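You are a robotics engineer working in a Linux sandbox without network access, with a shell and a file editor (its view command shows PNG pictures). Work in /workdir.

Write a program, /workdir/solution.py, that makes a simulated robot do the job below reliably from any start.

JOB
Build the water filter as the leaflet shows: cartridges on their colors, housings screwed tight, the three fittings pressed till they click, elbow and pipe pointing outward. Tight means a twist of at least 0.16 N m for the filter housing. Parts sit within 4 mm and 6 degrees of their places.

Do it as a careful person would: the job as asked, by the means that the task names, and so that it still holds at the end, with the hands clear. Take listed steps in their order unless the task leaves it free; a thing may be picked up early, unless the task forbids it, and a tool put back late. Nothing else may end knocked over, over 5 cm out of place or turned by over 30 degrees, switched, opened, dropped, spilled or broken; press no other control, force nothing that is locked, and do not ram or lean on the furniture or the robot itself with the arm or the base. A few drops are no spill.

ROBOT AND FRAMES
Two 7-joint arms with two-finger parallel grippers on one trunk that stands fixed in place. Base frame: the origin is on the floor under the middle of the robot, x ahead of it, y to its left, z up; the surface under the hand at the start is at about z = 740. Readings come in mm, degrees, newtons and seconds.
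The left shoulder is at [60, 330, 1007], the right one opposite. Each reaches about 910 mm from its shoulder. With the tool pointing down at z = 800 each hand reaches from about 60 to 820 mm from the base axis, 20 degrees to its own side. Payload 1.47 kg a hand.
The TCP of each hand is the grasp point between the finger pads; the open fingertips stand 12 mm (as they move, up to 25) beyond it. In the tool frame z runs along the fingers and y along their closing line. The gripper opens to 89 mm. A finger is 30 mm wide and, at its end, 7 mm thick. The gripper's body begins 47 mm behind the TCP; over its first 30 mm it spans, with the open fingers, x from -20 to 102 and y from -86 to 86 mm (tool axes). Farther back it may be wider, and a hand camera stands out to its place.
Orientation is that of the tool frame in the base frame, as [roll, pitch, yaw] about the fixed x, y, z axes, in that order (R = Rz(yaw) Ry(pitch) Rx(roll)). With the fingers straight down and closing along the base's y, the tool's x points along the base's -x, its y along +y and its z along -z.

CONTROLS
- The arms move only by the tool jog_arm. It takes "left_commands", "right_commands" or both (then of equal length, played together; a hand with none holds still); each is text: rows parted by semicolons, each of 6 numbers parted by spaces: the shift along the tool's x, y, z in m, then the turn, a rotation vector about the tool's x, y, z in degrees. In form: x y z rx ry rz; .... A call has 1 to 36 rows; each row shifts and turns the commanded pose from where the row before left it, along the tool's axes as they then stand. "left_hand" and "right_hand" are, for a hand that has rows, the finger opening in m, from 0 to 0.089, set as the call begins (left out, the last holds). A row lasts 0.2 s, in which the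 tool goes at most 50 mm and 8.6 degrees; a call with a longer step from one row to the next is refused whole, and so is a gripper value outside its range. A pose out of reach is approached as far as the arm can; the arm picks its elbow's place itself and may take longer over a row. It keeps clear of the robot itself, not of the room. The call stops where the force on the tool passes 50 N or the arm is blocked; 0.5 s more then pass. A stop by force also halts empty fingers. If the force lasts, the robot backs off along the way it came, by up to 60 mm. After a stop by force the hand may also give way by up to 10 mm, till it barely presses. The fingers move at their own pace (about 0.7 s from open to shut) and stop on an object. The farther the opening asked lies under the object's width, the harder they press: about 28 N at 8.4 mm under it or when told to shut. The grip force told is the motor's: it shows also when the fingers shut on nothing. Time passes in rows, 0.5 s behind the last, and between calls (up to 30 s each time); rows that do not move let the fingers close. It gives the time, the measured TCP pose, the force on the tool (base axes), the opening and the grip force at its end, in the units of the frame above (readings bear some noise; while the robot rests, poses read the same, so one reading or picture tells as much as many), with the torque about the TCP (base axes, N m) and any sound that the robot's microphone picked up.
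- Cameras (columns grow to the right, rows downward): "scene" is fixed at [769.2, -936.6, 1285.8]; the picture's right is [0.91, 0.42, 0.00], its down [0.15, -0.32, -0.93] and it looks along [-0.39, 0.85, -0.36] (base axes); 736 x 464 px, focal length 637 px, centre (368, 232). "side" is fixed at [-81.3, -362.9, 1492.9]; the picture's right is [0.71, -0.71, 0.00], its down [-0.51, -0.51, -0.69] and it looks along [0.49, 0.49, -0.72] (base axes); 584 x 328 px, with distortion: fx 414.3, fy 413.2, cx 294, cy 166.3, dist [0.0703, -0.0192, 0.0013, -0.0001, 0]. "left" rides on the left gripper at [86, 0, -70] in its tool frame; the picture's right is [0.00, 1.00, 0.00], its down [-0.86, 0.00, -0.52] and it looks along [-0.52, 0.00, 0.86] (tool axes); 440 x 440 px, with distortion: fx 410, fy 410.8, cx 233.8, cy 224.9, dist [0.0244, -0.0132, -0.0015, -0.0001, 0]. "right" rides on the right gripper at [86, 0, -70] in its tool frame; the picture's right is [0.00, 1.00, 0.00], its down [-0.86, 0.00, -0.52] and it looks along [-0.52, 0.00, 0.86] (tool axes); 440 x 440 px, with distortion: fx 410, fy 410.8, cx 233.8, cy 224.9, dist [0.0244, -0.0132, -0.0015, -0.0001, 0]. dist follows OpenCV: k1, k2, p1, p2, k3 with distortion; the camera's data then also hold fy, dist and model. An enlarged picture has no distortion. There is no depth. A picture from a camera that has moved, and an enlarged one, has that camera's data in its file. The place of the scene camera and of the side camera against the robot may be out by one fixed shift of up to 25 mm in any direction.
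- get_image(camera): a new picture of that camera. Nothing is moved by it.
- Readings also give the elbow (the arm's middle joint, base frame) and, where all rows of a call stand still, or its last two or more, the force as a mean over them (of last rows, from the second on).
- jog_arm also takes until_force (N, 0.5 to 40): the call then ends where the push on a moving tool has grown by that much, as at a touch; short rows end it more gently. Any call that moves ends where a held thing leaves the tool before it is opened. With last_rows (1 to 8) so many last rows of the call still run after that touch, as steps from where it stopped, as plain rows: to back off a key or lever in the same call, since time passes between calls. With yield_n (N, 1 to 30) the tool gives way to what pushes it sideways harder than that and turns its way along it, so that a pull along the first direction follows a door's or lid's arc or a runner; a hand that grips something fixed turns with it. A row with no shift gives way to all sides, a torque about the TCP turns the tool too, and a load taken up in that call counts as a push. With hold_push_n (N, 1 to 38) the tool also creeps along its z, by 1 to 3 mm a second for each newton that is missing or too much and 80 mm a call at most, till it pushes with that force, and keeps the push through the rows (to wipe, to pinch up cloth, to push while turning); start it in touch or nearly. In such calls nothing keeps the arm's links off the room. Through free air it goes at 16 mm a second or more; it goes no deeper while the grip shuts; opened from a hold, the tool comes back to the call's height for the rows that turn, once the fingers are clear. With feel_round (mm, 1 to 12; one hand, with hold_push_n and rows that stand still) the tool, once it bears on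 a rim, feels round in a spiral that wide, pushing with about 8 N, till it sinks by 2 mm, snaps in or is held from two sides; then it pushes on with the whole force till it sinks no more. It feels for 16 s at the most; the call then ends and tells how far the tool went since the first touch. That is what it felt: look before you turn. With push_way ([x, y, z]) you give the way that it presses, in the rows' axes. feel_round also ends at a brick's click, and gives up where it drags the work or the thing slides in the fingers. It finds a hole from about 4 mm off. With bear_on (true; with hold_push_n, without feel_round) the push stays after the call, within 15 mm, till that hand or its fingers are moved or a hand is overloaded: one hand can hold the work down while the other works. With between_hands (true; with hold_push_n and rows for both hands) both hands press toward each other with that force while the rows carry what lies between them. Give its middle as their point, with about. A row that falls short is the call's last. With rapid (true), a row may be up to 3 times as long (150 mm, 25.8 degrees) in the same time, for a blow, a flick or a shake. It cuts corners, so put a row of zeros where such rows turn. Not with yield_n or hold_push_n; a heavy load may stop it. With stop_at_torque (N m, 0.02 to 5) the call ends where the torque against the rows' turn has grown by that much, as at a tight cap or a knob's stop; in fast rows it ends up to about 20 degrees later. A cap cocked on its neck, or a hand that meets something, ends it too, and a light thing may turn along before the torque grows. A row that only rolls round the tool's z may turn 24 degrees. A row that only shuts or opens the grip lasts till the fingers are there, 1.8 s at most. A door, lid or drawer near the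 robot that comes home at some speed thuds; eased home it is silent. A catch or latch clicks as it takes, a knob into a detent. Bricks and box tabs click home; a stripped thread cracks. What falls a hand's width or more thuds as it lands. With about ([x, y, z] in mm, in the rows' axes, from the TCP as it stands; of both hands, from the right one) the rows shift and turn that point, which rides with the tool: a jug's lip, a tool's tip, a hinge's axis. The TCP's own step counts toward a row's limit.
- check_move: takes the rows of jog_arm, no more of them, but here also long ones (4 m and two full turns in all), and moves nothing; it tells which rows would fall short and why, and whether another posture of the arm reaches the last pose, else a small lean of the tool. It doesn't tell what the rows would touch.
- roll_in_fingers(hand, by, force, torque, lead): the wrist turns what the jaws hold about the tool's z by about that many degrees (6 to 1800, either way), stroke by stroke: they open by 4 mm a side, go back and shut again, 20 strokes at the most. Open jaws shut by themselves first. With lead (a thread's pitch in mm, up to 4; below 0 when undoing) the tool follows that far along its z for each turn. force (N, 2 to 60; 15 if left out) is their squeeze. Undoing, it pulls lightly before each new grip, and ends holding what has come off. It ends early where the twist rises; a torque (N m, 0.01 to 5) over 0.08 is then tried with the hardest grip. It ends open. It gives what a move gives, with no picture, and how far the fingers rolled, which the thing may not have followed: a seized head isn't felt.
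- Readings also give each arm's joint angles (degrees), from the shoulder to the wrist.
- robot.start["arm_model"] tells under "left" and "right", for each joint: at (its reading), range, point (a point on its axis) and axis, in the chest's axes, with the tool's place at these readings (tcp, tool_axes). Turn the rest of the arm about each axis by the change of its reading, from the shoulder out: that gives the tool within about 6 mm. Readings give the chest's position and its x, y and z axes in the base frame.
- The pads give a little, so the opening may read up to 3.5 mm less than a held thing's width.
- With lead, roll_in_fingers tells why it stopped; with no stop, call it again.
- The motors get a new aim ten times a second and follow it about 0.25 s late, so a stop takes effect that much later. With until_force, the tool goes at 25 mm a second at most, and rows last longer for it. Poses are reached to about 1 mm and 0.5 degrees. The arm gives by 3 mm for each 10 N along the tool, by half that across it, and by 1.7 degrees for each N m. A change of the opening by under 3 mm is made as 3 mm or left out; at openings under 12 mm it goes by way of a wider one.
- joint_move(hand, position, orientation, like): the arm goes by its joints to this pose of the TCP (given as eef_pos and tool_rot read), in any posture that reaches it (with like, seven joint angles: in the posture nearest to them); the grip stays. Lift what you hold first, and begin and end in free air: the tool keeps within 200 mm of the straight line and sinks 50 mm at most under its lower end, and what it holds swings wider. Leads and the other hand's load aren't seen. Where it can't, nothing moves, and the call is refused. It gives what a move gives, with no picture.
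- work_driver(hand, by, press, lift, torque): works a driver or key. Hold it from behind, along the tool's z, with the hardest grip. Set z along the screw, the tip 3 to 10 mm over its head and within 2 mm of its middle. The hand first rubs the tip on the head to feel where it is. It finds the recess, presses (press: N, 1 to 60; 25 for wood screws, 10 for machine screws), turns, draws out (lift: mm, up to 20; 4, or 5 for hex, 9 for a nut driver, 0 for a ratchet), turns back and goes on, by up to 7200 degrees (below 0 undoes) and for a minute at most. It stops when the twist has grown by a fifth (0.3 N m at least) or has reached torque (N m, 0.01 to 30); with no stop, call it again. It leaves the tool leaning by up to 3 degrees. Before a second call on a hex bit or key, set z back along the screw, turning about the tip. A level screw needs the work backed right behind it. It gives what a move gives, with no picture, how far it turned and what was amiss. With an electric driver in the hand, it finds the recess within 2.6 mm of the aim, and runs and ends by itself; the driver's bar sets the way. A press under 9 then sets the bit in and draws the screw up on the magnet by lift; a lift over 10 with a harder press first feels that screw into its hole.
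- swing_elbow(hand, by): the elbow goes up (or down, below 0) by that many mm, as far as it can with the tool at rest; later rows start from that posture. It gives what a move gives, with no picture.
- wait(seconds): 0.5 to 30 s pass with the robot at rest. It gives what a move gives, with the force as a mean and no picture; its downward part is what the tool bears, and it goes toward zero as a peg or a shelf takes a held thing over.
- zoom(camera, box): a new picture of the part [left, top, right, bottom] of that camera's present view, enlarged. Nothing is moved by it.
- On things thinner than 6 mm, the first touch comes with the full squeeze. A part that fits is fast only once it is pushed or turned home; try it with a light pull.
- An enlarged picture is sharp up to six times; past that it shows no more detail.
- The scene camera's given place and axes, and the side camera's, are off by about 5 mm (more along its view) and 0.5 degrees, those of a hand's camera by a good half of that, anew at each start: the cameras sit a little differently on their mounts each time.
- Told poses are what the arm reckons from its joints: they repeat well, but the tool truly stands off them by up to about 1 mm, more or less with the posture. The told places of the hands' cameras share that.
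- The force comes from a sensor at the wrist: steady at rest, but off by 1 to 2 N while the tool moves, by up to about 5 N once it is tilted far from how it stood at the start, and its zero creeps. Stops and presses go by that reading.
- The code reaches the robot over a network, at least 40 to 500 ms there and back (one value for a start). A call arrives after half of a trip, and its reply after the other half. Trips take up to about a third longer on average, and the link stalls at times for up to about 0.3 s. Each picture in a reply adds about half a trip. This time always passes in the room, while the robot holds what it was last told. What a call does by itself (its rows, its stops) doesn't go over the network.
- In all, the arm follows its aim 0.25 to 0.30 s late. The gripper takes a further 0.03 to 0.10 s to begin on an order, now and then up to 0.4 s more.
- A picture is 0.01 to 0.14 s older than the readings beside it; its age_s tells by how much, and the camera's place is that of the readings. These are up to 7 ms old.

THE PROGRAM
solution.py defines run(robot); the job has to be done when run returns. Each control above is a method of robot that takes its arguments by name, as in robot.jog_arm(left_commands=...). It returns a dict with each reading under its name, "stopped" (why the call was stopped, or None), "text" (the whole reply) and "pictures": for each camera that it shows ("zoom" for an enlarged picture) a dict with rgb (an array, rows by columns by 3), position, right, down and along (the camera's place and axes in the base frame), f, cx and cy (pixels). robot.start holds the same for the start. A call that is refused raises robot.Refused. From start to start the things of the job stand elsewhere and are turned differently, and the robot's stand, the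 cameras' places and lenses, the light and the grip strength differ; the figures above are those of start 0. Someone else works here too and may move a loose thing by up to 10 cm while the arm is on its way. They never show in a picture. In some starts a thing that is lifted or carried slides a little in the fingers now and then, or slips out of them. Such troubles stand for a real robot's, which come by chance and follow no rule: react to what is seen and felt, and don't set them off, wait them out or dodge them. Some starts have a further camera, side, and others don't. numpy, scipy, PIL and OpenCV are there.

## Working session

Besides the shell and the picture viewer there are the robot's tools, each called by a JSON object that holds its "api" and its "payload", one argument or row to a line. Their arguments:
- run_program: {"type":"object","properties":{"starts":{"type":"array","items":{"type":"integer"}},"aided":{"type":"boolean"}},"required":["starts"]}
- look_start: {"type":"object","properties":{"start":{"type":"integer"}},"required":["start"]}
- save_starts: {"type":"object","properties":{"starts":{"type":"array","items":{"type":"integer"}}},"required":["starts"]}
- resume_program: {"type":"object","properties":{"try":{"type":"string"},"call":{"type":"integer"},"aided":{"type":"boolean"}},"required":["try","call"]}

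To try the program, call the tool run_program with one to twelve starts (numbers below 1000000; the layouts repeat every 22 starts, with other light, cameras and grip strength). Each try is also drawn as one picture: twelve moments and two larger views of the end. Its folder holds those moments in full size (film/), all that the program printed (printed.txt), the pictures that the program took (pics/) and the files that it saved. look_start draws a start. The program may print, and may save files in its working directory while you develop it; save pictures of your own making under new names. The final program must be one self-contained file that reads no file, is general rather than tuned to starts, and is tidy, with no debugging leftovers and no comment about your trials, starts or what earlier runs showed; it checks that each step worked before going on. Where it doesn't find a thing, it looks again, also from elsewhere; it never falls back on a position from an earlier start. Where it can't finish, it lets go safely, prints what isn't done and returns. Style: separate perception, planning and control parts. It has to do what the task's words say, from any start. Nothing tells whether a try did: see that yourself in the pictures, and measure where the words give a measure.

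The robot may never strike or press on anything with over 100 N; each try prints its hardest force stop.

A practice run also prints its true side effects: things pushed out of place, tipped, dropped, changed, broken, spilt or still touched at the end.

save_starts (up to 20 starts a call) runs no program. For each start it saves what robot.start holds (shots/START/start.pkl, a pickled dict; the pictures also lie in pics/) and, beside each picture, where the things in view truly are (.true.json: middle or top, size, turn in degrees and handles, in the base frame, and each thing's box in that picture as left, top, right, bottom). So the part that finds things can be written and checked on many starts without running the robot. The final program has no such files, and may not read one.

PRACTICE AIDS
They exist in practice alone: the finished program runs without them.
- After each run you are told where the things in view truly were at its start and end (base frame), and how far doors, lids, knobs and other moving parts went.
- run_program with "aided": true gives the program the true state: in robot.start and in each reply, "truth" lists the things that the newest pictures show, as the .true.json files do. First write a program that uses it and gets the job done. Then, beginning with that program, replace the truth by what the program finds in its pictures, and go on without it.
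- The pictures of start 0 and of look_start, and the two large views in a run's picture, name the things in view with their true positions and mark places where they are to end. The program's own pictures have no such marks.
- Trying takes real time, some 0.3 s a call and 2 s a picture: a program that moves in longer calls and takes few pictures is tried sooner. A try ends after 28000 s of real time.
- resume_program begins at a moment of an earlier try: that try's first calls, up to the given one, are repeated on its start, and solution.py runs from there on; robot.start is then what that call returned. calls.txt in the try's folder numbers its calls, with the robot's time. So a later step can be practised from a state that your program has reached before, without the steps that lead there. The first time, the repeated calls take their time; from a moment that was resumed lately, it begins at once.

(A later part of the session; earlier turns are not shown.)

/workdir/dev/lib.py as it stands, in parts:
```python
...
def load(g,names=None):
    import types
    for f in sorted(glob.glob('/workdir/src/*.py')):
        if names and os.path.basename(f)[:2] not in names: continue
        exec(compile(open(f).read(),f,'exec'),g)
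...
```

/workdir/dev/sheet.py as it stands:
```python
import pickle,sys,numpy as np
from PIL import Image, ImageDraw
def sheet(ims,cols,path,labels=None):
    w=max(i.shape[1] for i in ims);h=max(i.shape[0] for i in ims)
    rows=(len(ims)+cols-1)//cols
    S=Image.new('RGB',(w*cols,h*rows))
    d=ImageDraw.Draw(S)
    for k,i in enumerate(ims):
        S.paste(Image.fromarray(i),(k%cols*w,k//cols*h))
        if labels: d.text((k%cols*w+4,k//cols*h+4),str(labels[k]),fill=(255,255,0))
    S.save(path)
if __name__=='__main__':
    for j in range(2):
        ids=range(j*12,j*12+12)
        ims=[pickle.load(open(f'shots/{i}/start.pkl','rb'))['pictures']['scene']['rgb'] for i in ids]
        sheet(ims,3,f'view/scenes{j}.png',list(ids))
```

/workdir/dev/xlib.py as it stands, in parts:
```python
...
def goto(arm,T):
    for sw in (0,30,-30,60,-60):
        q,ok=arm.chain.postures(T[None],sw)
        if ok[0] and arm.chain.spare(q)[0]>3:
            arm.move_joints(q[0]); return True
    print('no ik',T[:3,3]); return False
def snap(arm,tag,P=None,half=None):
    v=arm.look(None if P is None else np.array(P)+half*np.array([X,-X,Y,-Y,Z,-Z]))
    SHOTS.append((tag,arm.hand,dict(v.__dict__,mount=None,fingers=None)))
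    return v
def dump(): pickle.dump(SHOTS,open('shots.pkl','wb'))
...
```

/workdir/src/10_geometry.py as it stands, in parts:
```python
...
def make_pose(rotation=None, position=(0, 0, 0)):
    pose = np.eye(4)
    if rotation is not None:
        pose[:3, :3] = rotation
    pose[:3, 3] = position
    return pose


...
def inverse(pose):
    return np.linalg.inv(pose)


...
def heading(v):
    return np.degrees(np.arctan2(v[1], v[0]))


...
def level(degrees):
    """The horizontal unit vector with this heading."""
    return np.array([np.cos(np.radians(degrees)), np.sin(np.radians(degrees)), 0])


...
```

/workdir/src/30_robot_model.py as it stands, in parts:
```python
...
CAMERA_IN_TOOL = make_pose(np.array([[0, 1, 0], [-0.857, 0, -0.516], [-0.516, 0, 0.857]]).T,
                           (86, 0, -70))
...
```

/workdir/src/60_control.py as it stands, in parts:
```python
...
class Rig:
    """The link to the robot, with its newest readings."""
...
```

```bash
cd /workdir; cat src/30_robot_model.py src/40_vision.py src/60_control.py
```

```text
# =============================================================================
# The robot's model
# =============================================================================

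HANDS = ("left", "right")
FULL_OPENING = 89.0
FINGERS_DOWN = make_pose(np.diag([-1.0, 1.0, -1.0]))
CAMERA_IN_TOOL = make_pose(np.array([[0, 1, 0], [-0.857, 0, -0.516], [-0.516, 0, 0.857]]).T,
                           (86, 0, -70))
CAMERA_IN_TOOL[:3, :3] = Rotation.from_matrix(CAMERA_IN_TOOL[:3, :3]).as_matrix()


def linkage_angle(opening):
    """How far the fingers' links (55 mm long) lean outward, in radians."""
    return np.arcsin((opening / 2 - 9.0) / 55.0)


def fingertip(opening):
    """How far the fingertips stand beyond the TCP."""
    return 55.0 * np.cos(linkage_angle(opening)) - 30.0


def _bar(start, end, width, thickness):
    """A link in the tool's y-z plane."""
    start, end = np.r_[0, start], np.r_[0, end]
    along = unit(end - start)
    frame = make_pose(np.c_[X, np.cross(along, X), along], start)
    size = np.linalg.norm(end - start)
    return Box((-width / 2, -thickness / 2, -3), (width / 2, thickness / 2, size + 3), frame)


@lru_cache(maxsize=None)
def finger_solids(opening):
    """Both pads first, then the other links of the fingers, in the tool frame."""
    gap, tip, lean = opening / 2, fingertip(opening), linkage_angle(opening)
    elbow = np.array([35, -91]) + 47 * np.array([np.sin(lean + 0.55), np.cos(lean + 0.55)])
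    finger = [Box((-16, gap, tip - 38), (16, gap + 7, tip)),
              Box((-8, gap + 7, tip - 45), (8, gap + 13.5, tip - 12)),
              _bar((20, -76), (gap + 11, tip - 46), 32, 12),
              _bar((gap + 11, tip - 46), (gap + 26, tip - 61), 18, 16),
              _bar(elbow, (gap + 26, tip - 61), 14, 14),
              _bar((35, -91), elbow, 14, 14)]
    return [solid for link in finger for solid in (link, link.moved(turn(Z, 180)))]


PALM_SOLIDS = [Box((-27, -52, -80), (27, 52, -43)), Box((-37, -50, -150), (37, 50, -80)),
               Box((-57, -19, -126), (-34, 19, -79)),
               Box((-14, -14, -27), (14, 14, 1), CAMERA_IN_TOOL),
               Cylinder((30, 0, -125), (85, 0, -85), 7), Cylinder((0, 0, -150), (0, 0, -180), 52)]


@lru_cache(maxsize=None)
def hand_points(opening):
    """Points on the fingers and on the rest of the hand, in the tool frame."""
    links = finger_solids(opening)
    return (np.vstack([s.surface(8) for s in links[:2]] + [s.surface(15) for s in links[2:4]]),
            np.vstack([s.surface(19) for s in links[4:]] + [s.surface(27) for s in PALM_SOLIDS]))


class Chain:
    """The kinematics of one arm; joint angles are in radians, in stacks of seven."""

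    LINK_RADIUS = 62.0

    def __init__(self, model, chest):
        self.zero = np.radians(model["at"])
        self.low, self.high = np.radians(model["range"]).T
        self.axes = unit(np.array(model["axis"]) @ chest[:3, :3].T)
        self.points = apply(chest, model["point"])
        tool = Rotation.from_matrix(np.array(model["tool_axes"]).T).as_matrix()
        self.tool = chest @ make_pose(tool, model["tcp"])
        self.shoulder = self.points[0]
        self._skew = np.array([np.cross(np.eye(3), axis) for axis in self.axes])

    def forward(self, joints):
        """The tool's poses, and each joint's place and axis."""
        change = np.atleast_2d(joints) - self.zero
        count = len(change)
        rotation, position = np.tile(np.eye(3), (count, 1, 1)), np.zeros((count, 3))
        points, axes = np.empty((count, 7, 3)), np.empty((count, 7, 3))
        for k, skew in enumerate(self._skew):
            points[:, k] = rotation @ self.points[k] + position
            axes[:, k] = rotation @ self.axes[k]
            angle = change[:, k, None, None]
            step = np.eye(3) + np.sin(angle) * skew + (1 - np.cos(angle)) * (skew @ skew)
            rotation = rotation @ step
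            position = points[:, k] - rotation @ self.points[k]
        frames = np.tile(np.eye(4), (count, 1, 1))
        frames[:, :3, :3], frames[:, :3, 3] = rotation, position
        return frames @ self.tool, points, axes

    def postures(self, targets, swivel=0.0):
        """Elbow-up joint angles that reach the targets, and whether they do."""
        wrists = targets[:, :3, 3] - 250 * targets[:, :3, 2] - self.shoulder
        joints = np.tile(np.radians([0, -10, swivel, 110, 0, 80, 0]), (len(targets), 1))
        joints[:, 0] = np.arctan2(wrists[:, 1], wrists[:, 0]) * self.axes[0, 2] - joints[:, 2]
        tools, _, axes = self.forward(joints)
        wanted = targets[:, :3, 1] - axes[:, 6] * (targets[:, :3, 1] * axes[:, 6]).sum(1)[:, None]
        joints[:, 6] = np.arctan2((np.cross(tools[:, :3, 1], wanted) * axes[:, 6]).sum(1),
                                  (tools[:, :3, 1] * wanted).sum(1))
        joints, _ = self.follow(joints, targets, rounds=8, free_roll=True)
        joints[:, 6] = np.radians(wrap(np.degrees(joints[:, 6])))
        return self.follow(joints, targets)

    def follow(self, joints, targets, rounds=6, free_roll=False):
        """Joint angles near the given ones that reach the targets, and whether they do."""
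        joints = np.array(np.atleast_2d(joints), float)
        slack = np.r_[np.zeros(6), 9.0 * free_roll]
        for round_ in range(rounds + 1):
            tools, points, axes = self.forward(joints)
            error = np.c_[(targets[:, :3, 3] - tools[:, :3, 3]) / 300, rotation_vector(
                targets[:, :3, :3] @ tools[:, :3, :3].transpose(0, 2, 1))]
            size = np.linalg.norm(error, axis=1)
            if round_ == rounds or size.max() < 1e-3:
                return joints, size < 4e-3
            rows = np.concatenate([np.cross(axes, tools[:, None, :3, 3] - points) / 300, axes], 2)
            damped = rows.transpose(0, 2, 1) @ rows + 3e-4 * np.eye(6)
            step = (rows @ np.linalg.solve(damped, error[:, :, None]))[:, :, 0]
            step /= np.maximum(1, np.abs(step).max(1, keepdims=True) / 0.5)
            joints = np.clip(joints + step, self.low - slack, self.high + slack)

    def spare(self, joints):
        """How many degrees the joint nearest to its limit has left."""
        return np.degrees(np.minimum(joints - self.low, self.high - joints).min(-1))

    def link_points(self, joints):
        """Middles of spheres of LINK_RADIUS that cover the arm from the shoulder to the hand."""
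        tools, points, _ = self.forward(joints)
        flange = tools[:, :3, 3] - 200 * tools[:, :3, 2]
        knots = [points[:, 1], points[:, 3], points[:, 5], points[:, 6], flange]
        return np.stack([a + t * (b - a) for a, b, count in zip(knots, knots[1:], (4, 6, 2, 1))
                         for t in np.arange(1, count + 1) / count], 1)


# =============================================================================
# Perception: pictures and the fitting of edges
# =============================================================================

class Mount:
    """How a camera really sits, against the place that its pictures tell."""

    def __init__(self):
        self.correction = np.eye(4)


class View:
    """One picture of a hand's camera."""

    def __init__(self, picture, mount, tool, opening, told=None):
        if told is None:
            axes = np.c_[picture["right"], picture["down"], picture["along"]]
            told = make_pose(Rotation.from_matrix(axes).as_matrix(), picture["position"])
        self.told, self.mount, self.tool, self.rgb = told, mount, tool, picture["rgb"]
        self.focal = np.array([picture["f"], picture.get("fy", picture["f"])])
        self.centre = np.array([picture["cx"], picture["cy"]]) - 0.5
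        self.lens = np.array(picture.get("dist", np.zeros(5)), float)
        self.size = np.array(self.rgb.shape[1::-1])
        self.opening = opening
        self.fingers = [link.moved(tool) for link in finger_solids(round(opening))[:6]]

    @property
    def pose(self):
        return self.told @ self.mount.correction

    @property
    def eye(self):
        return self.pose[:3, 3]

    def project(self, points):
        """The points' pixels and depths."""
        pose = self.pose
        local = (points - pose[:3, 3]) @ pose[:3, :3]
        depth = np.maximum(local[..., 2], 1.0)
        x, y = (np.clip(local[..., k] / depth, -1.2, 1.2) for k in (0, 1))
        k1, k2, p1, p2, k3 = self.lens
        r2 = x * x + y * y
        gain = 1 + r2 * (k1 + r2 * (k2 + r2 * k3))
        bent = np.stack([x * gain + 2 * p1 * x * y + p2 * (r2 + 2 * x * x),
                         y * gain + 2 * p2 * x * y + p1 * (r2 + 2 * y * y)], -1)
        return bent * self.focal + self.centre, depth

    def shows(self, points, screens=(), border=3):
        """Which points lie in the picture, hidden by neither the fingers nor the screens."""
        pixels, _ = self.project(points)
        shown = ((pixels > border) & (pixels < self.size - 1 - border)).all(-1)
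        for screen in [*self.fingers, *screens]:
            shown &= ~screen.hides(points, self.eye)
        return shown

    def frame(self, points):
        """A square box inside the picture that holds the points."""
        pixels, _ = self.project(np.asarray(points, float))
        low, high = pixels.min(0), pixels.max(0)
        side = int(np.clip((high - low).max() + 16, self.size.min() / 5, self.size.min()))
        corner = np.clip((low + high - side) / 2, 0, self.size - side).astype(int)
        return [int(n) for n in (*corner, *(corner + side))]

    def tones(self, blur):
        """Log brightness and two log colour ratios, so that shade changes only the first."""
        red, green, blue = np.log(cv2.GaussianBlur(self.rgb.astype(np.float32), (0, 0), blur)
                                  + 10).transpose(2, 0, 1)
        return np.dstack([(red + green + blue) / 3, red - green, blue - (red + green) / 2])


def sample(image, pixels):
    """The image's values at an array of pixels of shape (rows, columns, 2)."""
    pixels = np.ascontiguousarray(pixels, np.float32)
    return cv2.remap(image, pixels, None, cv2.INTER_LINEAR, borderMode=cv2.BORDER_REPLICATE)


@dataclass
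class Matches:
    """A shape's edge points, each with the line in a picture on which it was found."""
    view: View
    points: np.ndarray
    normals: np.ndarray
    goals: np.ndarray
    strength: np.ndarray

    def misses(self, pose):
        """How far each point lies from its line, in mm, and how a world shift changes that."""
        points, camera = apply(pose, self.points), self.view.pose
        pixels, depth = self.view.project(points)
        local = (points - camera[:3, 3]) @ camera[:3, :3]
        slope = np.c_[self.normals, -(self.normals * local[:, :2]).sum(1) / depth]
        miss = (self.goals - (pixels * self.normals).sum(1)) * depth / self.view.focal[0]
        return miss, slope @ camera[:3, :3].T, points


def match_edges(view, shape, pose, spread, screens=(), shade=0.7):
    """Looks across each of the shape's edges for a step in the picture, about `spread` mm far."""
    local, tangents = shape.edges(apply(inverse(pose), view.eye))
    shown = view.shows(apply(pose, local), screens)
    if shown.sum() < 4:
        return None
    local, tangents = local[shown], tangents[shown]
    pixels, depth = view.project(apply(pose, local))
    along = unit(view.project(apply(pose, local + 0.1 * tangents))[0] - pixels)
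    normals = np.c_[along[:, 1], -along[:, 0]]
    scale = view.focal[0] / np.median(depth)
    width = max(spread * scale, 1.2)
    blur = float(np.clip(0.2 * width, 0.7, 2.5))
    pitch = max(0.5, blur / 2)
    offsets = np.arange(-np.ceil(2.5 * width / pitch) - 2, np.ceil(2.5 * width / pitch) + 3) * pitch
    across = pixels[:, None] + offsets[:, None] * normals[:, None]
    tones, lane = view.tones(blur), min(0.6 * scale, 3.0)
    profile = sum(sample(tones, across + k * lane * along[:, None]) for k in (-1, 0, 1)) / 3
    slope = (profile[:, 2:] - profile[:, :-2]) * np.array([shade, 1, 1]) / (2 * pitch)
    step = np.linalg.norm(slope, axis=2) * 2.5 * np.hypot(blur, 0.9)
    before, middle, after = step[:, :-2], step[:, 1:-1], step[:, 2:]
    strength = middle ** 2 / (middle ** 2 + 0.12 ** 2) * (middle >= np.maximum(before, after))
    merit = strength * middle ** 0.3 * np.exp(-0.5 * (offsets[2:-2] / width) ** 2)
    best = np.arange(len(local)), merit.argmax(1)
    bend = np.maximum(2 * middle[best] - before[best] - after[best], 1e-6)
    found = offsets[2:-2][best[1]] + pitch * np.clip(0.5 * (after - before)[best] / bend, -1, 1)
    return Matches(view, local, normals, (pixels * normals).sum(1) + found, strength[best])


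@dataclass
class Belief:
    """A pose with its uncertainty along and about the axes of a frame (mm, then degrees)."""
    pose: np.ndarray
    sigma: tuple
    axes: np.ndarray = field(default_factory=lambda: np.eye(3))

    def information(self):
        frame = np.kron(np.eye(2), self.axes)
        return frame @ np.diag(np.r_[self.sigma[:3], np.radians(self.sigma[3:])] ** -2.0) @ frame.T


MOUNT_BELIEF = Belief(np.eye(4), (3, 3, 3, 0.35, 0.35, 0.35))


def fit_pose(shape, pose, views, belief, spreads, screens=(), shade=0.7, mount=None):
    """Lays the shape's edges on the edges in the pictures; with a mount, that is fitted too."""
    middle = np.mean([solid.centre for solid in shape.solids], axis=0)
    for spread in spreads:
        found = [m for m in (match_edges(v, shape, pose, spread, screens, shade) for v in views) if m]
        for tolerance in (1.0, 0.7, 0.5):
            pivot, normal, pull = apply(pose, middle), np.eye(12), np.zeros(12)
            normal[:6, :6] = belief.information()
            pull[:6] = normal[:6, :6] @ difference(belief.pose, pose, middle)
            if mount:
                normal[6:, 6:] = MOUNT_BELIEF.information()
                pull[6:] = normal[6:, 6:] @ difference(np.eye(4), mount.correction, np.zeros(3))
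            for matches in found:
                miss, slope, points = matches.misses(pose)
                rows = np.c_[slope, np.cross(points - pivot, slope), np.zeros((len(miss), 6))]
                if matches.view.mount is mount:
                    axes = matches.view.told[:3, :3]
                    rows[:, 6:9] = -slope @ axes
                    rows[:, 9:] = -np.cross(points - matches.view.eye, slope) @ axes
                noise = 0.5 + np.linalg.norm(pivot - matches.view.eye) / matches.view.focal[0]
                weight = matches.strength / (1 + (miss / (tolerance * spread)) ** 2) ** 2 / noise ** 2
                normal += rows.T @ (rows * weight[:, None])
                pull += rows.T @ (miss * weight)
            step = np.linalg.solve(normal, pull)
            pose = nudged(pose, step[:6], pivot)
            if mount:
                mount.correction = nudged(mount.correction, step[6:], mount.correction[:3, 3])
    return pose


def edge_support(shape, pose, view, screens=(), tolerance=0.8, shade=0.7):
    """The share of the shape's visible edge that the picture bears out, and its point count."""
    matches = match_edges(view, shape, pose, tolerance, screens, shade)
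    if not matches:
        return 0.0, 0
    miss = matches.misses(pose)[0]
    return float(np.mean(matches.strength * np.exp(-0.5 * (miss / tolerance) ** 2))), len(miss)


# =============================================================================
# Control
# =============================================================================

class Rig:
    """The link to the robot, with its newest readings."""

    def __init__(self, robot):
        self.robot, self.reading = robot, dict(robot.start)
        chest = make_pose(np.array(self.reading["chest axes"]).T, self.reading["chest position"])
        self.arms = {hand: Arm(self, hand, Chain(self.reading["arm_model"][hand], chest))
                     for hand in HANDS}

    def call(self, control, **arguments):
        reply = getattr(self.robot, control)(**arguments)
        self.reading.update(reply)
        return reply


class Arm:
    """One arm with its gripper and its camera; all poses are given in the base frame."""

    def __init__(self, rig, hand, chain):
        self.rig, self.hand, self.chain = rig, hand, chain
        self.mount = Mount()

    def _read(self, name):
        return np.array(self.rig.reading[f"{self.hand}_{name}"], float)

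    @property
    def pose(self):
        rotation = Rotation.from_euler("xyz", self._read("tool_rot"), degrees=True)
        return make_pose(rotation.as_matrix(), self._read("eef_pos"))

    @property
    def joints(self):
        return np.radians(self._read("joint angles"))

    @property
    def opening(self):
        return float(self._read("opening"))

    @property
    def force(self):
        return self._read("contact_force")

    @property
    def torque(self):
        return self._read("torque")

    def jog(self, poses, opening=None, **options):
        """Plays one row for each pose; gives the last reply."""
        rows, last = [], self.pose
        for pose in poses:
            step = inverse(last) @ pose
            numbers = np.r_[step[:3, 3] / 1000, np.degrees(rotation_vector(step[:3, :3]))]
            rows.append(" ".join(f"{n:.6f}" for n in numbers))
            last = pose
        if opening is not None:
            options[f"{self.hand}_hand"] = min(max(opening, 0), FULL_OPENING) / 1000
        for first in range(0, len(rows), 36):
            options[f"{self.hand}_commands"] = ";".join(rows[first:first + 36])
            reply = self.rig.call("jog_arm", **options)
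            if reply["stopped"]:
                break
        return reply

    def move(self, target, stride=25.0, **options):
        """Goes straight to the target, by at most `stride` mm a row."""
        step = difference(target, self.pose, np.zeros(3))
        rows = max(np.linalg.norm(step[:3]) / stride, np.degrees(np.linalg.norm(step[3:])) / 6, 1)
        return self.jog(interpolate(self.pose, target, int(np.ceil(rows))), **options)

    def move_joints(self, joints):
        tool = self.chain.forward(joints)[0][0]
        angles = Rotation.from_matrix(tool[:3, :3]).as_euler("xyz", degrees=True)
        return self.rig.call("joint_move", hand=self.hand, position=tool[:3, 3].tolist(),
                             orientation=angles.tolist(), like=np.degrees(joints).tolist())

    def set_opening(self, opening):
        return self.jog([self.pose], opening)

    def rest(self, seconds=0.5):
        return self.rig.call("wait", seconds=seconds)

    def camera(self):
        """A view without a picture, from where the camera now is."""
        return View(self.rig.robot.start["pictures"][self.hand], self.mount, self.pose,
                    self.opening, told=self.pose @ CAMERA_IN_TOOL)

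    def look(self, points=None):
        """A picture of the resting hand's camera, enlarged to frame the points if given."""
        if points is None:
            picture = self.rig.call("get_image", camera=self.hand)["pictures"][self.hand]
        else:
            box = self.camera().frame(points)
            picture = self.rig.call("zoom", camera=self.hand, box=box)["pictures"]["zoom"]
        return View(picture, self.mount, self.pose, self.opening)
```

```bash
cd /workdir; cat dev/lib.py dev/ds.py dev/xlib.py dev/x_phys.py
```

```text
import glob,os,sys
def source(names=None):
    fs=sorted(glob.glob('/workdir/src/*.py'))
    if names: fs=[f for f in fs if os.path.basename(f)[:2] in names]
    return ''.join(open(f).read() for f in fs)
def load(g,names=None):
    import types
    for f in sorted(glob.glob('/workdir/src/*.py')):
        if names and os.path.basename(f)[:2] not in names: continue
        exec(compile(open(f).read(),f,'exec'),g)
if __name__=='__main__':
    s=source()
    for e in sys.argv[1:]: s+='\n'+open(e).read()
    open('/workdir/solution.py','w').write(s.rstrip('\n')+'\n'); compile(s,'solution.py','exec'); print(len(s.splitlines()),'lines')
import sys; sys.path.insert(0,'/workdir/dev'); import lib,pickle; lib.load(globals()); exec(open('/workdir/dev/xlib.py').read())
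from sheet import sheet
def load_views(path):
    mounts={h:Mount() for h in HANDS}; out=[]
    for tag,h,d in pickle.load(open(path,'rb')):
        v=View.__new__(View); v.__dict__.update(d); v.mount=mounts[h]; v.tag=tag; v.hand=h
        v.fingers=[l.moved(v.tool) for l in finger_solids(round(v.opening))[:6]]
        out.append(v)
    return out,mounts
def overlay(v,items,scale=1.5,crop=None,gamma=0.8):
    im=cv2.resize((255*(v.rgb/255.)**gamma).astype('u1'),None,fx=scale,fy=scale,interpolation=cv2.INTER_CUBIC)
    for k,(shape,pose) in enumerate(items):
        p,_=shape.edges(apply(inverse(pose),v.eye)); p=apply(pose,p); p=p[v.shows(p)]
        for u in (v.project(p)[0]+.5)*scale-.5: cv2.circle(im,tuple(int(round(x*8)) for x in u),6,[(255,0,255),(0,255,255),(255,255,0)][k%3],-1,cv2.LINE_AA,3)
    return im
def rect(v,o,ex,ey,ur,vr,s,g=5):
    u=np.arange(*ur,1/s); w=np.arange(*vr,1/s); U,V=np.meshgrid(u,w)
    im=cv2.remap(v.rgb,v.project(np.array(o)+U[...,None]*np.array(ex)+V[...,None]*np.array(ey))[0].astype('f4'),None,cv2.INTER_CUBIC)
    im=(255*(im/255.)**0.7).astype('u1')
    for a in range(-600,600,g):
        x=int(round((a-u[0])*s))
        if a%(2*g)==0: cv2.putText(im,str(a),(x-10,12),0,0.38,(255,255,0)); cv2.putText(im,str(a),(0,int((a-w[0])*s)+3),0,0.38,(255,255,0))
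        for b in range(-600,600,g): cv2.circle(im,(x,int(round((b-w[0])*s))),1,(255,0,0),-1)
    return im

# ---- experiment helpers (dev only)
import pickle, time
np.set_printoptions(precision=1, suppress=True, linewidth=170)
SHOTS=[]
def cam_tool(P,az,el,dist,roll=0):
    a=-np.r_[np.cos(np.radians(el))*level(az)[:2],np.sin(np.radians(el))]
    right=np.cross(a,Z) if el<89.9 else level(az+90); right=-unit(np.cross(Z,level(az)))
    down=np.cross(a,right)
    C=make_pose(np.c_[right,down,a],np.array(P)-dist*a)@turn(Z,roll)
    return C@inverse(CAMERA_IN_TOOL)
def goto(arm,T):
    for sw in (0,30,-30,60,-60):
        q,ok=arm.chain.postures(T[None],sw)
        if ok[0] and arm.chain.spare(q)[0]>3:
            arm.move_joints(q[0]); return True
    print('no ik',T[:3,3]); return False
def snap(arm,tag,P=None,half=None):
    v=arm.look(None if P is None else np.array(P)+half*np.array([X,-X,Y,-Y,Z,-Z]))
    SHOTS.append((tag,arm.hand,dict(v.__dict__,mount=None,fingers=None)))
    return v
def dump(): pickle.dump(SHOTS,open('shots.pkl','wb'))
def truth(r,name): return [t for t in r['truth'] if name in t['name']]
def tool_at(P,yaw): return shift(P)@turn(Z,yaw)@FINGERS_DOWN
def st(arm,tag,r=None):
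    extra=''
    if r:
        extra={k:v for k,v in r.items() if not k.startswith(('left','right','chest','text','pictures','truth','time')) and v is not None}
    print(f"{tag}: t={arm.rig.reading['time_s']} p={arm.pose[:3,3]} F={arm.force} M={arm.torque.round(2).tolist()} o={arm.opening} g={arm._read('gripper_force')}",extra)
def calib(arm,B,T):
    vs=[]
    for az,el in ((0,60),(100,75),(200,60),(290,75)):
        if goto(arm,cam_tool(B,az,el,300)): arm.rest(); vs.append(snap(arm,'base'))
    T=fit_pose(base_shape(),T,vs,Belief(T,(50,50,50,0.2,0.2,20)),(5,3,2,1,.6,.4),mount=arm.mount)
    d=difference(arm.mount.correction,np.eye(4),np.zeros(3)); print('cal',T[:3,3],heading(T[:3,0]),d[:3],np.degrees(d[3:]).round(2).tolist())
    return T
def pick(arm,S,P,w,height,yaw=180,pre=None):
    T=shift(P); top=P[2]+height
    G=tool_at(np.array(P)+Z*(height+fingertip(w)),yaw)
    goto(arm,shift(0,0,130)@G); arm.move(shift(0,0,60)@G,opening=pre or w+20); arm.rest()
    v=snap(arm,'pre'); T=fit_pose(S,T,[v],Belief(T,(3,3,.5,.2,.2,1)),(2,1,.5)); print('seen',T[:3,3])
    G=tool_at(T[:3,3]+Z*(height+fingertip(w)),yaw)
    arm.move(shift(0,0,25)@G); arm.move(G,stride=5,until_force=5); st(arm,'at',arm.set_opening(0))
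    H=inverse(arm.pose)@T
    arm.move(shift(0,0,130)@G); arm.rest(); st(arm,'lifted'); v=snap(arm,'hand')
    T2=fit_pose(S,arm.pose@H,[v],Belief(arm.pose@H,(2,2,2,2,2,2)),(2,1,.5)); H2=inverse(arm.pose)@T2
    print('inhand',H[:3,3],H2[:3,3],H2[:3,2].round(3).tolist(),edge_support(S,T2,v))
    return H2
def over(arm,T,place,H,clear,yaw=180):
    G=tool_at(apply(T,place),yaw)@shift(-H[:3,3])
    goto(arm,shift(0,0,clear+70)@G); arm.move(shift(0,0,clear)@G); arm.rest(); v=snap(arm,'over')
    T=fit_pose(base_shape(),T,[v],Belief(T,(2,2,.5,.1,.1,.3)),(1.5,1,.5)); print('base',T[:3,3])
    return tool_at(apply(T,place),yaw)@shift(-H[:3,3])
def probe(arm,G,z0,z1,dz,limit):
    arm.move(shift(0,0,z0)@G)
    for z in np.arange(z0-dz,z1-.01,-dz):
        r=arm.move(shift(0,0,z)@G); ex={k:v for k,v in r.items() if not k.startswith(('left','right','chest','text','pictures','truth','time')) and v is not None}
        print('  aim',z,'got',(arm.pose[:3,3]-G[:3,3]),arm.force,ex or '')
        if arm.force[2]>limit: break
def run(robot):
    rig=Rig(robot); L,R=rig.arms['left'],rig.arms['right']
    goto(L,shift(300,480,1080)@turn(Z,120)@FINGERS_DOWN)
    B=np.array([448,59,790.]); T=calib(R,B,shift(448,59,784)@turn(Z,-90))
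    H=pick(R,riser_shape(),[448,-146,752],14,48)
    G=over(R,T,SOCKETS[2],H,30)
    probe(R,G,4,-24,2,12)
    st(R,'zero row',R.jog([R.pose]*2)); st(R,'zero row',R.jog([R.pose]*2))
    R.set_opening(35); R.move(shift(0,0,130)@G)
    H=pick(R,cartridge_shape(),[582,90,752],40,50)
    G=over(R,T,SOCKETS[2],H,75)
    R.move(shift(0,0,60)@G); r=R.move(shift(0,0,-5)@G,stride=5,until_force=8); st(R,'cart',r); print(R.pose[:3,3]-G[:3,3]); print(r['text'][-300:])
    R.set_opening(60); R.move(shift(0,0,130)@G)
    H=pick(R,knob_shape(),[591,-296,752],28,7)
    G=over(R,T,PINS['knob'],H,35,yaw=0)
    probe(R,G,16,-12,1.5,38)
    R.move(shift(0,0,6)@R.pose,stride=1); st(R,'pull')
    R.set_opening(50); R.move(shift(0,0,130)@G); snap(R,'end')
    dump()
```

View /workdir/start0/pics/000_scene.png

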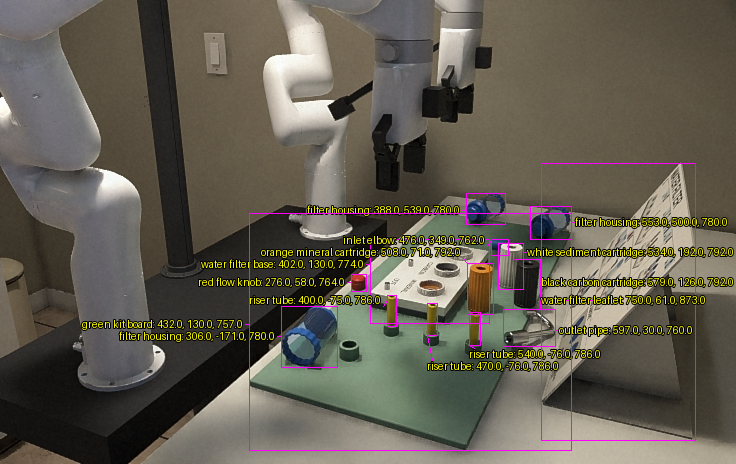

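```bash
cd /workdir; ls view; cat shots/0/pics/*scene.true.json | head -c 3500; echo; cat dev/sheet.py dev/mini.py; cat runs/007_start7/printed.txt | head -80; ls runs/007_start7 runs/007_start7/film
```

```text
a.png
b.png
scenes0.png
scenes1.png
{"time_s": 0.0, "things": [{"name": "water filter base", "centre": [402.0, 130.0, 774.0], "size": [280.0, 140.0, 45.0], "yaw": -90.0, "tilt": 0, "foot_top_z": [752.0, 797.0], "box": [370, 239, 489, 323]}, {"name": "riser tube", "centre": [540.0, -76.0, 786.0], "size": [14.0, 14.0, 68.0], "yaw": -90.0, "tilt": 0, "foot_top_z": [752.0, 820.0], "box": [469, 312, 480, 345]}, {"name": "white sediment cartridge", "centre": [534.0, 192.0, 792.0], "size": [40.0, 38.0, 80.0], "yaw": -167.0, "tilt": 0, "foot_top_z": [752.0, 832.0], "box": [498, 243, 523, 289]}, {"name": "riser tube", "centre": [470.0, -76.0, 786.0], "size": [14.0, 14.0, 68.0], "yaw": -90.0, "tilt": 0, "foot_top_z": [752.0, 820.0], "box": [427, 303, 437, 335]}, {"name": "black carbon cartridge", "centre": [579.0, 126.0, 792.0], "size": [40.0, 38.0, 80.0], "yaw": -176.0, "tilt": 0, "foot_top_z": [752.0, 832.0], "box": [513, 259, 540, 309]}, {"name": "riser tube", "centre": [400.0, -75.0, 786.0], "size": [14.0, 14.0, 68.0], "yaw": -90.0, "tilt": 0, "foot_top_z": [752.0, 820.0], "box": [387, 295, 396, 326]}, {"name": "orange mineral cartridge", "centre": [508.0, 71.0, 792.0], "size": [40.0, 38.0, 80.0], "yaw": -15.0, "tilt": 0, "foot_top_z": [752.0, 832.0], "box": [467, 263, 493, 314]}, {"name": "filter housing", "centre": [553.0, 500.0, 780.0], "size": [58.0, 57.0, 110.0], "yaw": -16.0, "tilt": 90, "foot_top_z": [752.0, 809.0], "box": [530, 206, 571, 239]}, {"name": "filter housing", "centre": [388.0, 539.0, 780.0], "size": [58.0, 57.0, 110.0], "yaw": -17.0, "tilt": 90, "foot_top_z":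 [751.0, 809.0], "box": [466, 193, 505, 224]}, {"name": "filter housing", "centre": [306.0, -171.0, 780.0], "size": [58.0, 57.0, 110.0], "yaw": -173.0, "tilt": 90, "foot_top_z": [752.0, 809.0], "box": [281, 306, 337, 367]}, {"name": "inlet elbow", "centre": [476.0, 349.0, 762.0], "size": [47.0, 24.0, 34.0], "yaw": 100.0, "tilt": 90, "foot_top_z": [745.0, 778.0], "box": [491, 239, 508, 255]}, {"name": "red flow knob", "centre": [276.0, 58.0, 764.0], "size": [28.0, 28.0, 24.0], "yaw": -122.0, "tilt": 0, "foot_top_z": [752.0, 776.0], "box": [351, 274, 366, 291]}, {"name": "outlet pipe", "centre": [597.0, 30.0, 760.0], "size": [73.0, 22.0, 131.0], "yaw": 148.0, "tilt": 102, "foot_top_z": [728.0, 793.0], "box": [503, 309, 555, 346]}, {"name": "green kit board", "centre": [432.0, 130.0, 757.0], "size": [840.0, 330.0, 34.0], "yaw": -90.0, "tilt": 0, "foot_top_z": [740.0, 774.0], "box": [249, 213, 571, 450]}, {"name": "water filter leaflet", "centre": [750.0, 61.0, 873.0], "size": [420.0, 193.0, 265.0], "yaw": -88.0, "tilt": 0, "foot_top_z": [740.0, 1005.0], "box": [541, 163, 695, 440]}]}
import pickle,sys,numpy as np
from PIL import Image, ImageDraw
def sheet(ims,cols,path,labels=None):
    w=max(i.shape[1] for i in ims);h=max(i.shape[0] for i in ims)
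    rows=(len(ims)+cols-1)//cols
    S=Image.new('RGB',(w*cols,h*rows))
    d=ImageDraw.Draw(S)
    for k,i in enumerate(ims):
        S.paste(Image.fromarray(i),(k%cols*w,k//cols*h))
        if labels: d.text((k%cols*w+4,k//cols*h+4),str(labels[k]),fill=(255,255,0))
    S.save(path)
if __name__=='__main__':
    for j in range(2):
        ids=range(j*12,j*12+12)
        ims=[pickle.load(open(f'shots/{i}/start.pkl','rb'))['pictures']['scene']['rgb'] for i in ids]
        sheet(ims,3,f'view/scenes{j}.png',list(ids))
import numpy as np, pickle
from scipy.spatial.transform import Rotation as Rot
from PIL import Image
def pose(r,h):
    return np.array(r[h+'_eef_pos'],float), Rot.from_euler('xyz',r[h+'_tool_rot'],degrees=True).as_matrix()
def down(yaw=0):
    return Rot.from_euler('z',yaw,degrees=True).as_matrix()@np.diag([-1.,1,-1])
class M:
    def __init__(s,robot):
        s.robot=robot; s.r=robot.start
        s.cmd={h:pose(s.r,h) for h in('left','right')}
    def go(s,h,p,R=None,step=40,**kw):
        p0,R0=pose(s.r,h)
        R=R0 if R is None else R
        p=np.array(p,float)
        rv=Rot.from_matrix(R0.T@R).as_rotvec()
        n=int(max(1,np.ceil(np.linalg.norm(p-p0)/step),np.ceil(np.degrees(np.linalg.norm(rv))/8)))
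        rows=[];Rk=R0
        for k in range(n):
            d=Rk.T@(p-p0)/n/1000
            rows.append(' '.join(f'{x:.6f}' for x in list(d)+list(np.degrees(rv)/n)))
            Rk=Rk@Rot.from_rotvec(rv/n).as_matrix()
        for i in range(0,n,36):
            s.r=s.robot.jog_arm(**{h+'_commands':';'.join(rows[i:i+36])},**kw)
        return s.r
cal [448.5  58.5 782.4] -89.94249882097371 [-1.6 -3.8 -1. ] [0.02, -0.04, 0.07]
seen [ 448.2 -146.1  752. ]
at: t=37.0 p=[ 448.2 -146.1  824.4] F=[-0.1 -0.1  0.1] M=[0.0, -0.01, 0.0] o=13.9 g=27.7 {}
lifted: t=40.4 p=[ 448.4 -146.1  955.5] F=[-0.1 -0.1  0.4] M=[0.01, -0.02, 0.0] o=13.9 g=28.0 
inhand [ 0.1 -0.2 72.4] [-0.1  0.1 72.3] [-0.008, 0.004, -1.0] (0.7409008509198493, 99)
base [447.6  58.7 782.3]
  aim 2.0 got [-0.6  0.4  2.2] [-0.3 -0.1  0.2] 
  aim 0.0 got [ 0.2 -0.2 -0.4] [-0.5  0.1  0.1] 
  aim -2.0 got [ 0.1 -0.1 -1.6] [-0.5  0.   0. ] 
  aim -4.0 got [ 0.1  0.2 -4.4] [ 0.2  0.  -0.1] 
  aim -6.0 got [-0.1  0.2 -5.6] [0. 0. 0.] 
  aim -8.0 got [ 0.1  0.2 -8.8] [-0.4  0.2  0. ] 
  aim -10.0 got [ 0.   0.1 -9.7] [-0.2 -0.3  0. ] 
  aim -12.0 got [ -0.1   0.1 -11.9] [-0.5  0.6  0.2] 
  aim -14.0 got [  0.1   0.  -14.1] [-0.3  0.3  0.2] 
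  aim -16.0 got [  0.3   0.1 -14.1] [-1.3 -0.8  4.1] 
  aim -18.0 got [  0.9   0.4 -14.2] [-3.4 -0.7 10.5] 
  aim -20.0 got [  0.8   0.6 -14.2] [-5.3 -3.1 18.5] 
zero row: t=60.4 p=[474.6 -28.6 840.5] F=[-5.1 -3.1 18.4] M=[-0.16, 0.15, -0.01] o=13.9 g=28.0 {}
zero row: t=61.6 p=[474.6 -28.5 840.5] F=[-5.1 -3.  18.3] M=[-0.15, 0.14, -0.02] o=13.9 g=28.3 {}
seen [582.4  90.1 751.9]
at: t=75.8 p=[582.2  90.5 825.7] F=[-0.2  0.   0.2] M=[-0.01, -0.03, 0.01] o=39.3 g=27.5 {}
lifted: t=79.3 p=[582.1  89.8 955.9] F=[-0.2 -0.2 -0.9] M=[0.03, -0.03, 0.01] o=39.3 g=27.5 
inhand [ 0.3  0.2 73.8] [-0.9  0.3 74.9] [0.003, -0.001, -1.0] (0.887404164955711, 114)
base [448.   58.7 782.3]
cart: t=90.1 p=[474.8 -29.6 857.5] F=[-0.3 -0.1  0.7] M=[-0.02, -0.02, 0.01] o=39.3 g=27.5 {'stopped': "stopped in row 14 (right hand): the force on the tool changed by as much as was asked; the commanded pose now lies on the row's line, as far along as the tool got", 'stopped in row 14 (right hand)': "the force on the tool changed by as much as was asked; the commanded pose now lies on the row's line, as far along as the tool got"}
[-0.2 -0.6  0.3]
bout the tool's z of: [140.0, -220.0]
chest position: [-0.0, 0.0, 1006.9]
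chest axes: [[1.0, 0.0, 0.0], [0.0, 1.0, 0.0], [0.0, 0.0, 1.0]]
stopped in row 14 (right hand): the force on the tool changed by as much as was asked; the commanded pose now lies on the row's line, as far along as the tool got
seen [ 591.  -296.2  751.9]
at: t=103.4 p=[ 591.  -295.4  784.1] F=[-1.5  0.1  2.6] M=[-0.06, -0.02, 0.0] o=27.5 g=27.7 {}
lifted: t=106.7 p=[ 590.  -296.5  913. ] F=[-0.2 -0.3  0. ] M=[0.04, -0.03, 0.0] o=27.5 g=27.5 
inhand [-0.1  0.8 32.2] [-1.8  0.3 34.3] [-0.001, -0.002, -1.0] (0.8960744516548098, 108)
base [448.9  58.  782.3]
  aim 14.5 got [-0.1 -0.3 13.5] [-0.5  0.2  0. ] 
  aim 13.0 got [ 0.  -0.3 13.5] [-0.4  0.2  0.3] 
  aim 11.5 got [ 0.3  1.  11.3] [-0.1  0.2  0. ] 
  aim 10.0 got [ 0.2  0.7 11.3] [0.1 1.8 1.5] 
  aim 8.5 got [ 0.1  0.6 11.1] [-0.1  1.9  5.9] 
  aim 7.0 got [1.5 1.3 6.3] [3.7 7.2 2.1] 
  aim 5.5 got [1.3 1.2 5.8] [4.4 7.3 2.3] 
  aim 4.0 got [1.2 0.8 5.7] [7.1 9.6 2.9] 
  aim 2.5 got [1.2 1.1 4.3] [ 8.  10.5  4.7] 
  aim 1.0 got [1.1 1.  3.3] [ 9.  12.5  5.6] 
  aim -0.5 got [0.3 0.9 0.7] [10.  13.3  6.8] 
  aim -2.0 got [0.4 0.8 0.6] [10.6 13.4 10.2] 
  aim -3.5 got [0.6 0.8 0.3] [ 8.7 11.9 16.7] 
  aim -5.0 got [ 0.5  1.1 -1.2] [ 7.7 11.9 22.8] {'heard': 'snap'}
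  aim -6.5 got [-0.6  1.2 -6.3] [ 7.2 12.3 22.8] 
  aim -8.0 got [-0.6  1.1 -6.3] [ 6.5 13.7 24.2] 
  aim -9.5 got [-0.9  0.9 -6.7] [ 4.  14.  28.4] 
  aim -11.0 got [-1.   0.9 -7.1] [-0.3 10.8 37.3] 
pull: t=135.5 p=[399.1  58.5 809.5] F=[ 3.9 15.9 25.9] M=[0.17, -0.3, 0.03] o=27.5 g=28.4 
runs/007_start7:
calls.txt
film
film.png
pics
printed.txt
shots.pkl
solution.py

runs/007_start7/film:
00_0s.png
01_13s.png
02_30s.png
03_42s.png
04_53s.png
05_63s.png
06_79s.png
07_90s.png
08_102s.png
09_117s.png
10_130s.png
11_139s.png
```

```bash
cd /workdir; cat runs/007_start7/calls.txt | cut -c1-150 | head -30; cat > dev/t.py <<'E'
import pickle,json,glob,numpy as np
np.set_printoptions(precision=0,suppress=True,linewidth=200)
for i in range(0,26):
    s=pickle.load(open(f'shots/{i}/start.pkl','rb'))
    th=json.load(open(glob.glob(f'shots/{i}/pics/*scene.true.json')[0]))['things']
    g=lambda n:[t for t in th if n in t['name']]
    b=g('board')[0]; l=g('leaflet'); ba=g('base')[0]
    print(i,np.array(s['left_eef_pos']),np.array(s['right_eef_pos']),s['left_tool_rot'][2],b['centre'],b['yaw'],l and (l[0]['centre'][:2],l[0]['yaw']),ba['centre'][:2],ba['yaw'],np.array(s['arm_model']['left']['point'][0]),list(s['pictures']))
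E
python3 dev/t.py
```

```text
1 2.3 s joint_move
2 6.9 s joint_move
3 8.3 s wait
4 8.6 s get_image
5 11.8 s joint_move
6 13.2 s wait
7 13.4 s get_image
8 16.4 s joint_move
9 17.6 s wait
10 18.0 s get_image
11 24.5 s joint_move
12 25.8 s wait
13 26.1 s get_image
14 29.6 s joint_move
15 30.9 s jog_arm
16 32.3 s wait
17 32.6 s get_image
18 34.0 s jog_arm
19 35.8 s jog_arm
20 37.0 s jog_arm
21 39.0 s jog_arm
22 40.4 s wait
23 40.7 s get_image
24 42.4 s joint_move
25 43.9 s jog_arm
26 45.1 s wait
27 45.4 s get_image
28 46.8 s jog_arm
29 47.9 s jog_arm
30 49.0 s jog_arm
0 [ 403.  227. 1073.] [ 441. -143. 1050.] -179.9 [432.0, 130.0, 757.0] -90.0 ([750.0, 61.0], -88.0) [402.0, 130.0] -90.0 [ 60. 330.   0.] ['scene', 'right', 'left', 'side']
1 [ 428.  176. 1033.] [ 435. -159. 1014.] -179.9 [431.0, 67.0, 757.0] -91.0 ([775.0, 45.0], -84.0) [376.0, 70.0] 62.0 [ 60. 330.   0.] ['scene', 'right', 'left', 'side']
2 [ 384.   74. 1107.] [ 425. -323. 1034.] -180.0 [485.0, 5.0, 757.0] -90.0 [] [455.0, 5.0] -90.0 [ 60. 330.   0.] ['scene', 'right', 'left', 'side']
3 [ 370.  126. 1085.] [ 439. -147. 1002.] -180.0 [579.0, 53.0, 757.0] -90.0 [] [535.0, 30.0] -105.0 [ 60. 330.   0.] ['scene', 'right', 'left', 'side']
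4 [ 315.  638. 1059.] [ 440. -146. 1066.] -179.9 [585.0, 125.0, 757.0] -90.0 [] [622.0, 294.0] -1.0 [ 60. 330.   0.] ['scene', 'right', 'left', 'side']
5 [ 438.  150. 1035.] [ 380. -263. 1069.] -180.0 [523.0, 45.0, 757.0] -90.0 [] [531.0, 58.0] -174.0 [ 60. 330.   0.] ['scene', 'right', 'left', 'side']
6 [ 381.   91. 1074.] [ 427. -320. 1067.] -179.9 [532.0, -2.0, 757.0] -91.0 [] [487.0, -54.0] 24.0 [ 60. 330.   0.] ['scene', 'right', 'left', 'side']
7 [ 435.  158. 1017.] [ 410. -214. 1067.] -179.9 [478.0, 59.0, 757.0] -90.0 [] [448.0, 59.0] -90.0 [ 60. 330.   0.] ['scene', 'right', 'left', 'side']
8 [ 388.  252. 1111.] [ 383.  -80. 1062.] -180.0 [532.0, 160.0, 757.0] -90.0 [] [587.0, 185.0] -62.0 [ 60. 330.   0.] ['scene', 'right', 'left', 'side']
9 [ 486.  123. 1056.] [ 433. -268. 1001.] -180.0 [580.0, -22.0, 757.0] -90.0 [] [550.0, -21.0] -90.0 [ 60. 330.   0.] ['scene', 'right', 'left', 'side']
10 [ 361.  152. 1086.] [ 428. -176. 1040.] -179.9 [480.0, 45.0, 757.0] -91.0 ([784.0, -16.0], -84.0) [443.0, 64.0] 82.0 [ 60. 330.   0.] ['scene', 'right', 'left', 'side']
11 [ 383.   81. 1100.] [ 362. -288. 1105.] 179.9 [530.0, -23.0, 757.0] -91.0 [] [500.0, -22.0] -91.0 [ 60. 330.   0.] ['scene', 'right', 'left', 'side']
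12 [ 391.   32. 1093.] [ 402. -371. 1112.] -179.9 [433.0, -25.0, 757.0] -90.0 [] [434.0, 11.0] -88.0 [ 60. 330.   0.] ['scene', 'right', 'left', 'side']
13 [ 458.   63. 1044.] [ 469. -398. 1077.] 180.0 [578.0, 7.0, 757.0] -91.0 [] [582.0, -65.0] 164.0 [ 60. 330.   0.] ['scene', 'right', 'left', 'side']
14 [ 442.  139. 1045.] [ 402. -228. 1087.] -179.8 [468.0, 50.0, 757.0] -90.0 ([813.0, 63.0], -107.0) [498.0, 75.0] 112.0 [ 60. 330.   0.] ['scene', 'right', 'left', 'side']
15 [ 444.  132. 1016.] [ 413. -208. 1020.] 180.0 [585.0, 5.0, 757.0] -90.0 [] [604.0, 47.0] 172.0 [ 60. 330.   0.] ['scene', 'right', 'left', 'side']
16 [ 406.  222. 1042.] [ 443. -134. 1060.] 180.0 [532.0, 89.0, 757.0] -91.0 [] [502.0, 89.0] -91.0 [ 60. 330.   0.] ['scene', 'right', 'left', 'side']
17 [ 423.  187. 1065.] [ 352. -172. 1110.] 180.0 [385.0, 155.0, 757.0] -90.0 ([722.0, 195.0], -98.0) [431.0, 156.0] 177.0 [ 60. 330.   0.] ['scene', 'right', 'left', 'side']
18 [ 371.  126. 1073.] [ 442. -137. 1058.] -180.0 [530.0, 93.0, 757.0] -89.0 [] [605.0, 149.0] -70.0 [ 60. 330.   0.] ['scene', 'right', 'left', 'side']
19 [ 381.   90. 1090.] [ 392. -245. 1086.] -179.8 [431.0, 13.0, 757.0] -92.0 [] [426.0, 11.0] -100.0 [ 60. 330.   0.] ['scene', 'right', 'left', 'side']
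20 [ 433.  415. 1050.] [ 463.  -18. 1089.] 180.0 [438.0, 167.0, 757.0] -91.0 ([767.0, 92.0], -102.0) [408.0, 168.0] -91.0 [ 60. 330.   0.] ['scene', 'right', 'left', 'side']
21 [ 449.  109. 1044.] [ 446. -316. 1031.] 179.8 [379.0, 20.0, 757.0] -89.0 ([725.0, 64.0], -104.0) [328.0, -12.0] -90.0 [ 60. 330.   0.] ['scene', 'right', 'left', 'side']
22 [ 424.  186. 1075.] [ 375. -113. 1096.] -180.0 [432.0, 130.0, 757.0] -90.0 ([750.0, 61.0], -88.0) [402.0, 130.0] -90.0 [ 60. 330.   0.] ['scene', 'right', 'left', 'side']
23 [ 443.  134. 1016.] [ 368. -135. 1080.] -180.0 [431.0, 67.0, 757.0] -91.0 ([775.0, 45.0], -84.0) [376.0, 70.0] 62.0 [ 60. 330.   0.] ['scene', 'right', 'left', 'side']
24 [ 455.   85. 1002.] [ 484. -352. 1004.] -179.9 [485.0, 5.0, 757.0] -90.0 ([811.0, 61.0], -96.0) [455.0, 5.0] -90.0 [ 60. 330.   0.] ['scene', 'right', 'left', 'side']
25 [ 540.  308. 1014.] [ 362. -150. 1099.] -179.9 [579.0, 53.0, 757.0] -90.0 [] [535.0, 30.0] -105.0 [ 60. 330.   0.] ['scene', 'right', 'left', 'side']
```

```bash
cd /workdir; cat > dev/x_survey.py <<'E'
def overhead(arm,x,y,z=1230,az=None):
    az=heading(np.array([x,y,0])-arm.chain.shoulder) if az is None else az
    down=-level(az); C=make_pose(np.c_[np.cross(down,-Z),down,-Z],(x,y,z))
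    return C@inverse(CAMERA_IN_TOOL)
def run(robot):
    rig=Rig(robot); L,R=rig.arms['left'],rig.arms['right']
    for arm,x,y in ((R,660,-250),(R,370,-250),(L,370,90),(L,660,90),(L,660,430),(L,370,430)):
        t=rig.reading['time_s']; q0=arm.joints
        goto(arm,overhead(arm,x,y,az=0)); t1=rig.reading['time_s']
        snap(arm,'survey'); print(round(t1-t,1),np.degrees(np.abs(arm.joints-q0)).max().round(0),np.degrees(arm.joints).round(0),(arm.pose-overhead(arm,x,y,az=0))[:3,3])
    dump()
E
python3 dev/lib.py dev/xlib.py dev/x_survey.py
```

```text
837 lines
```

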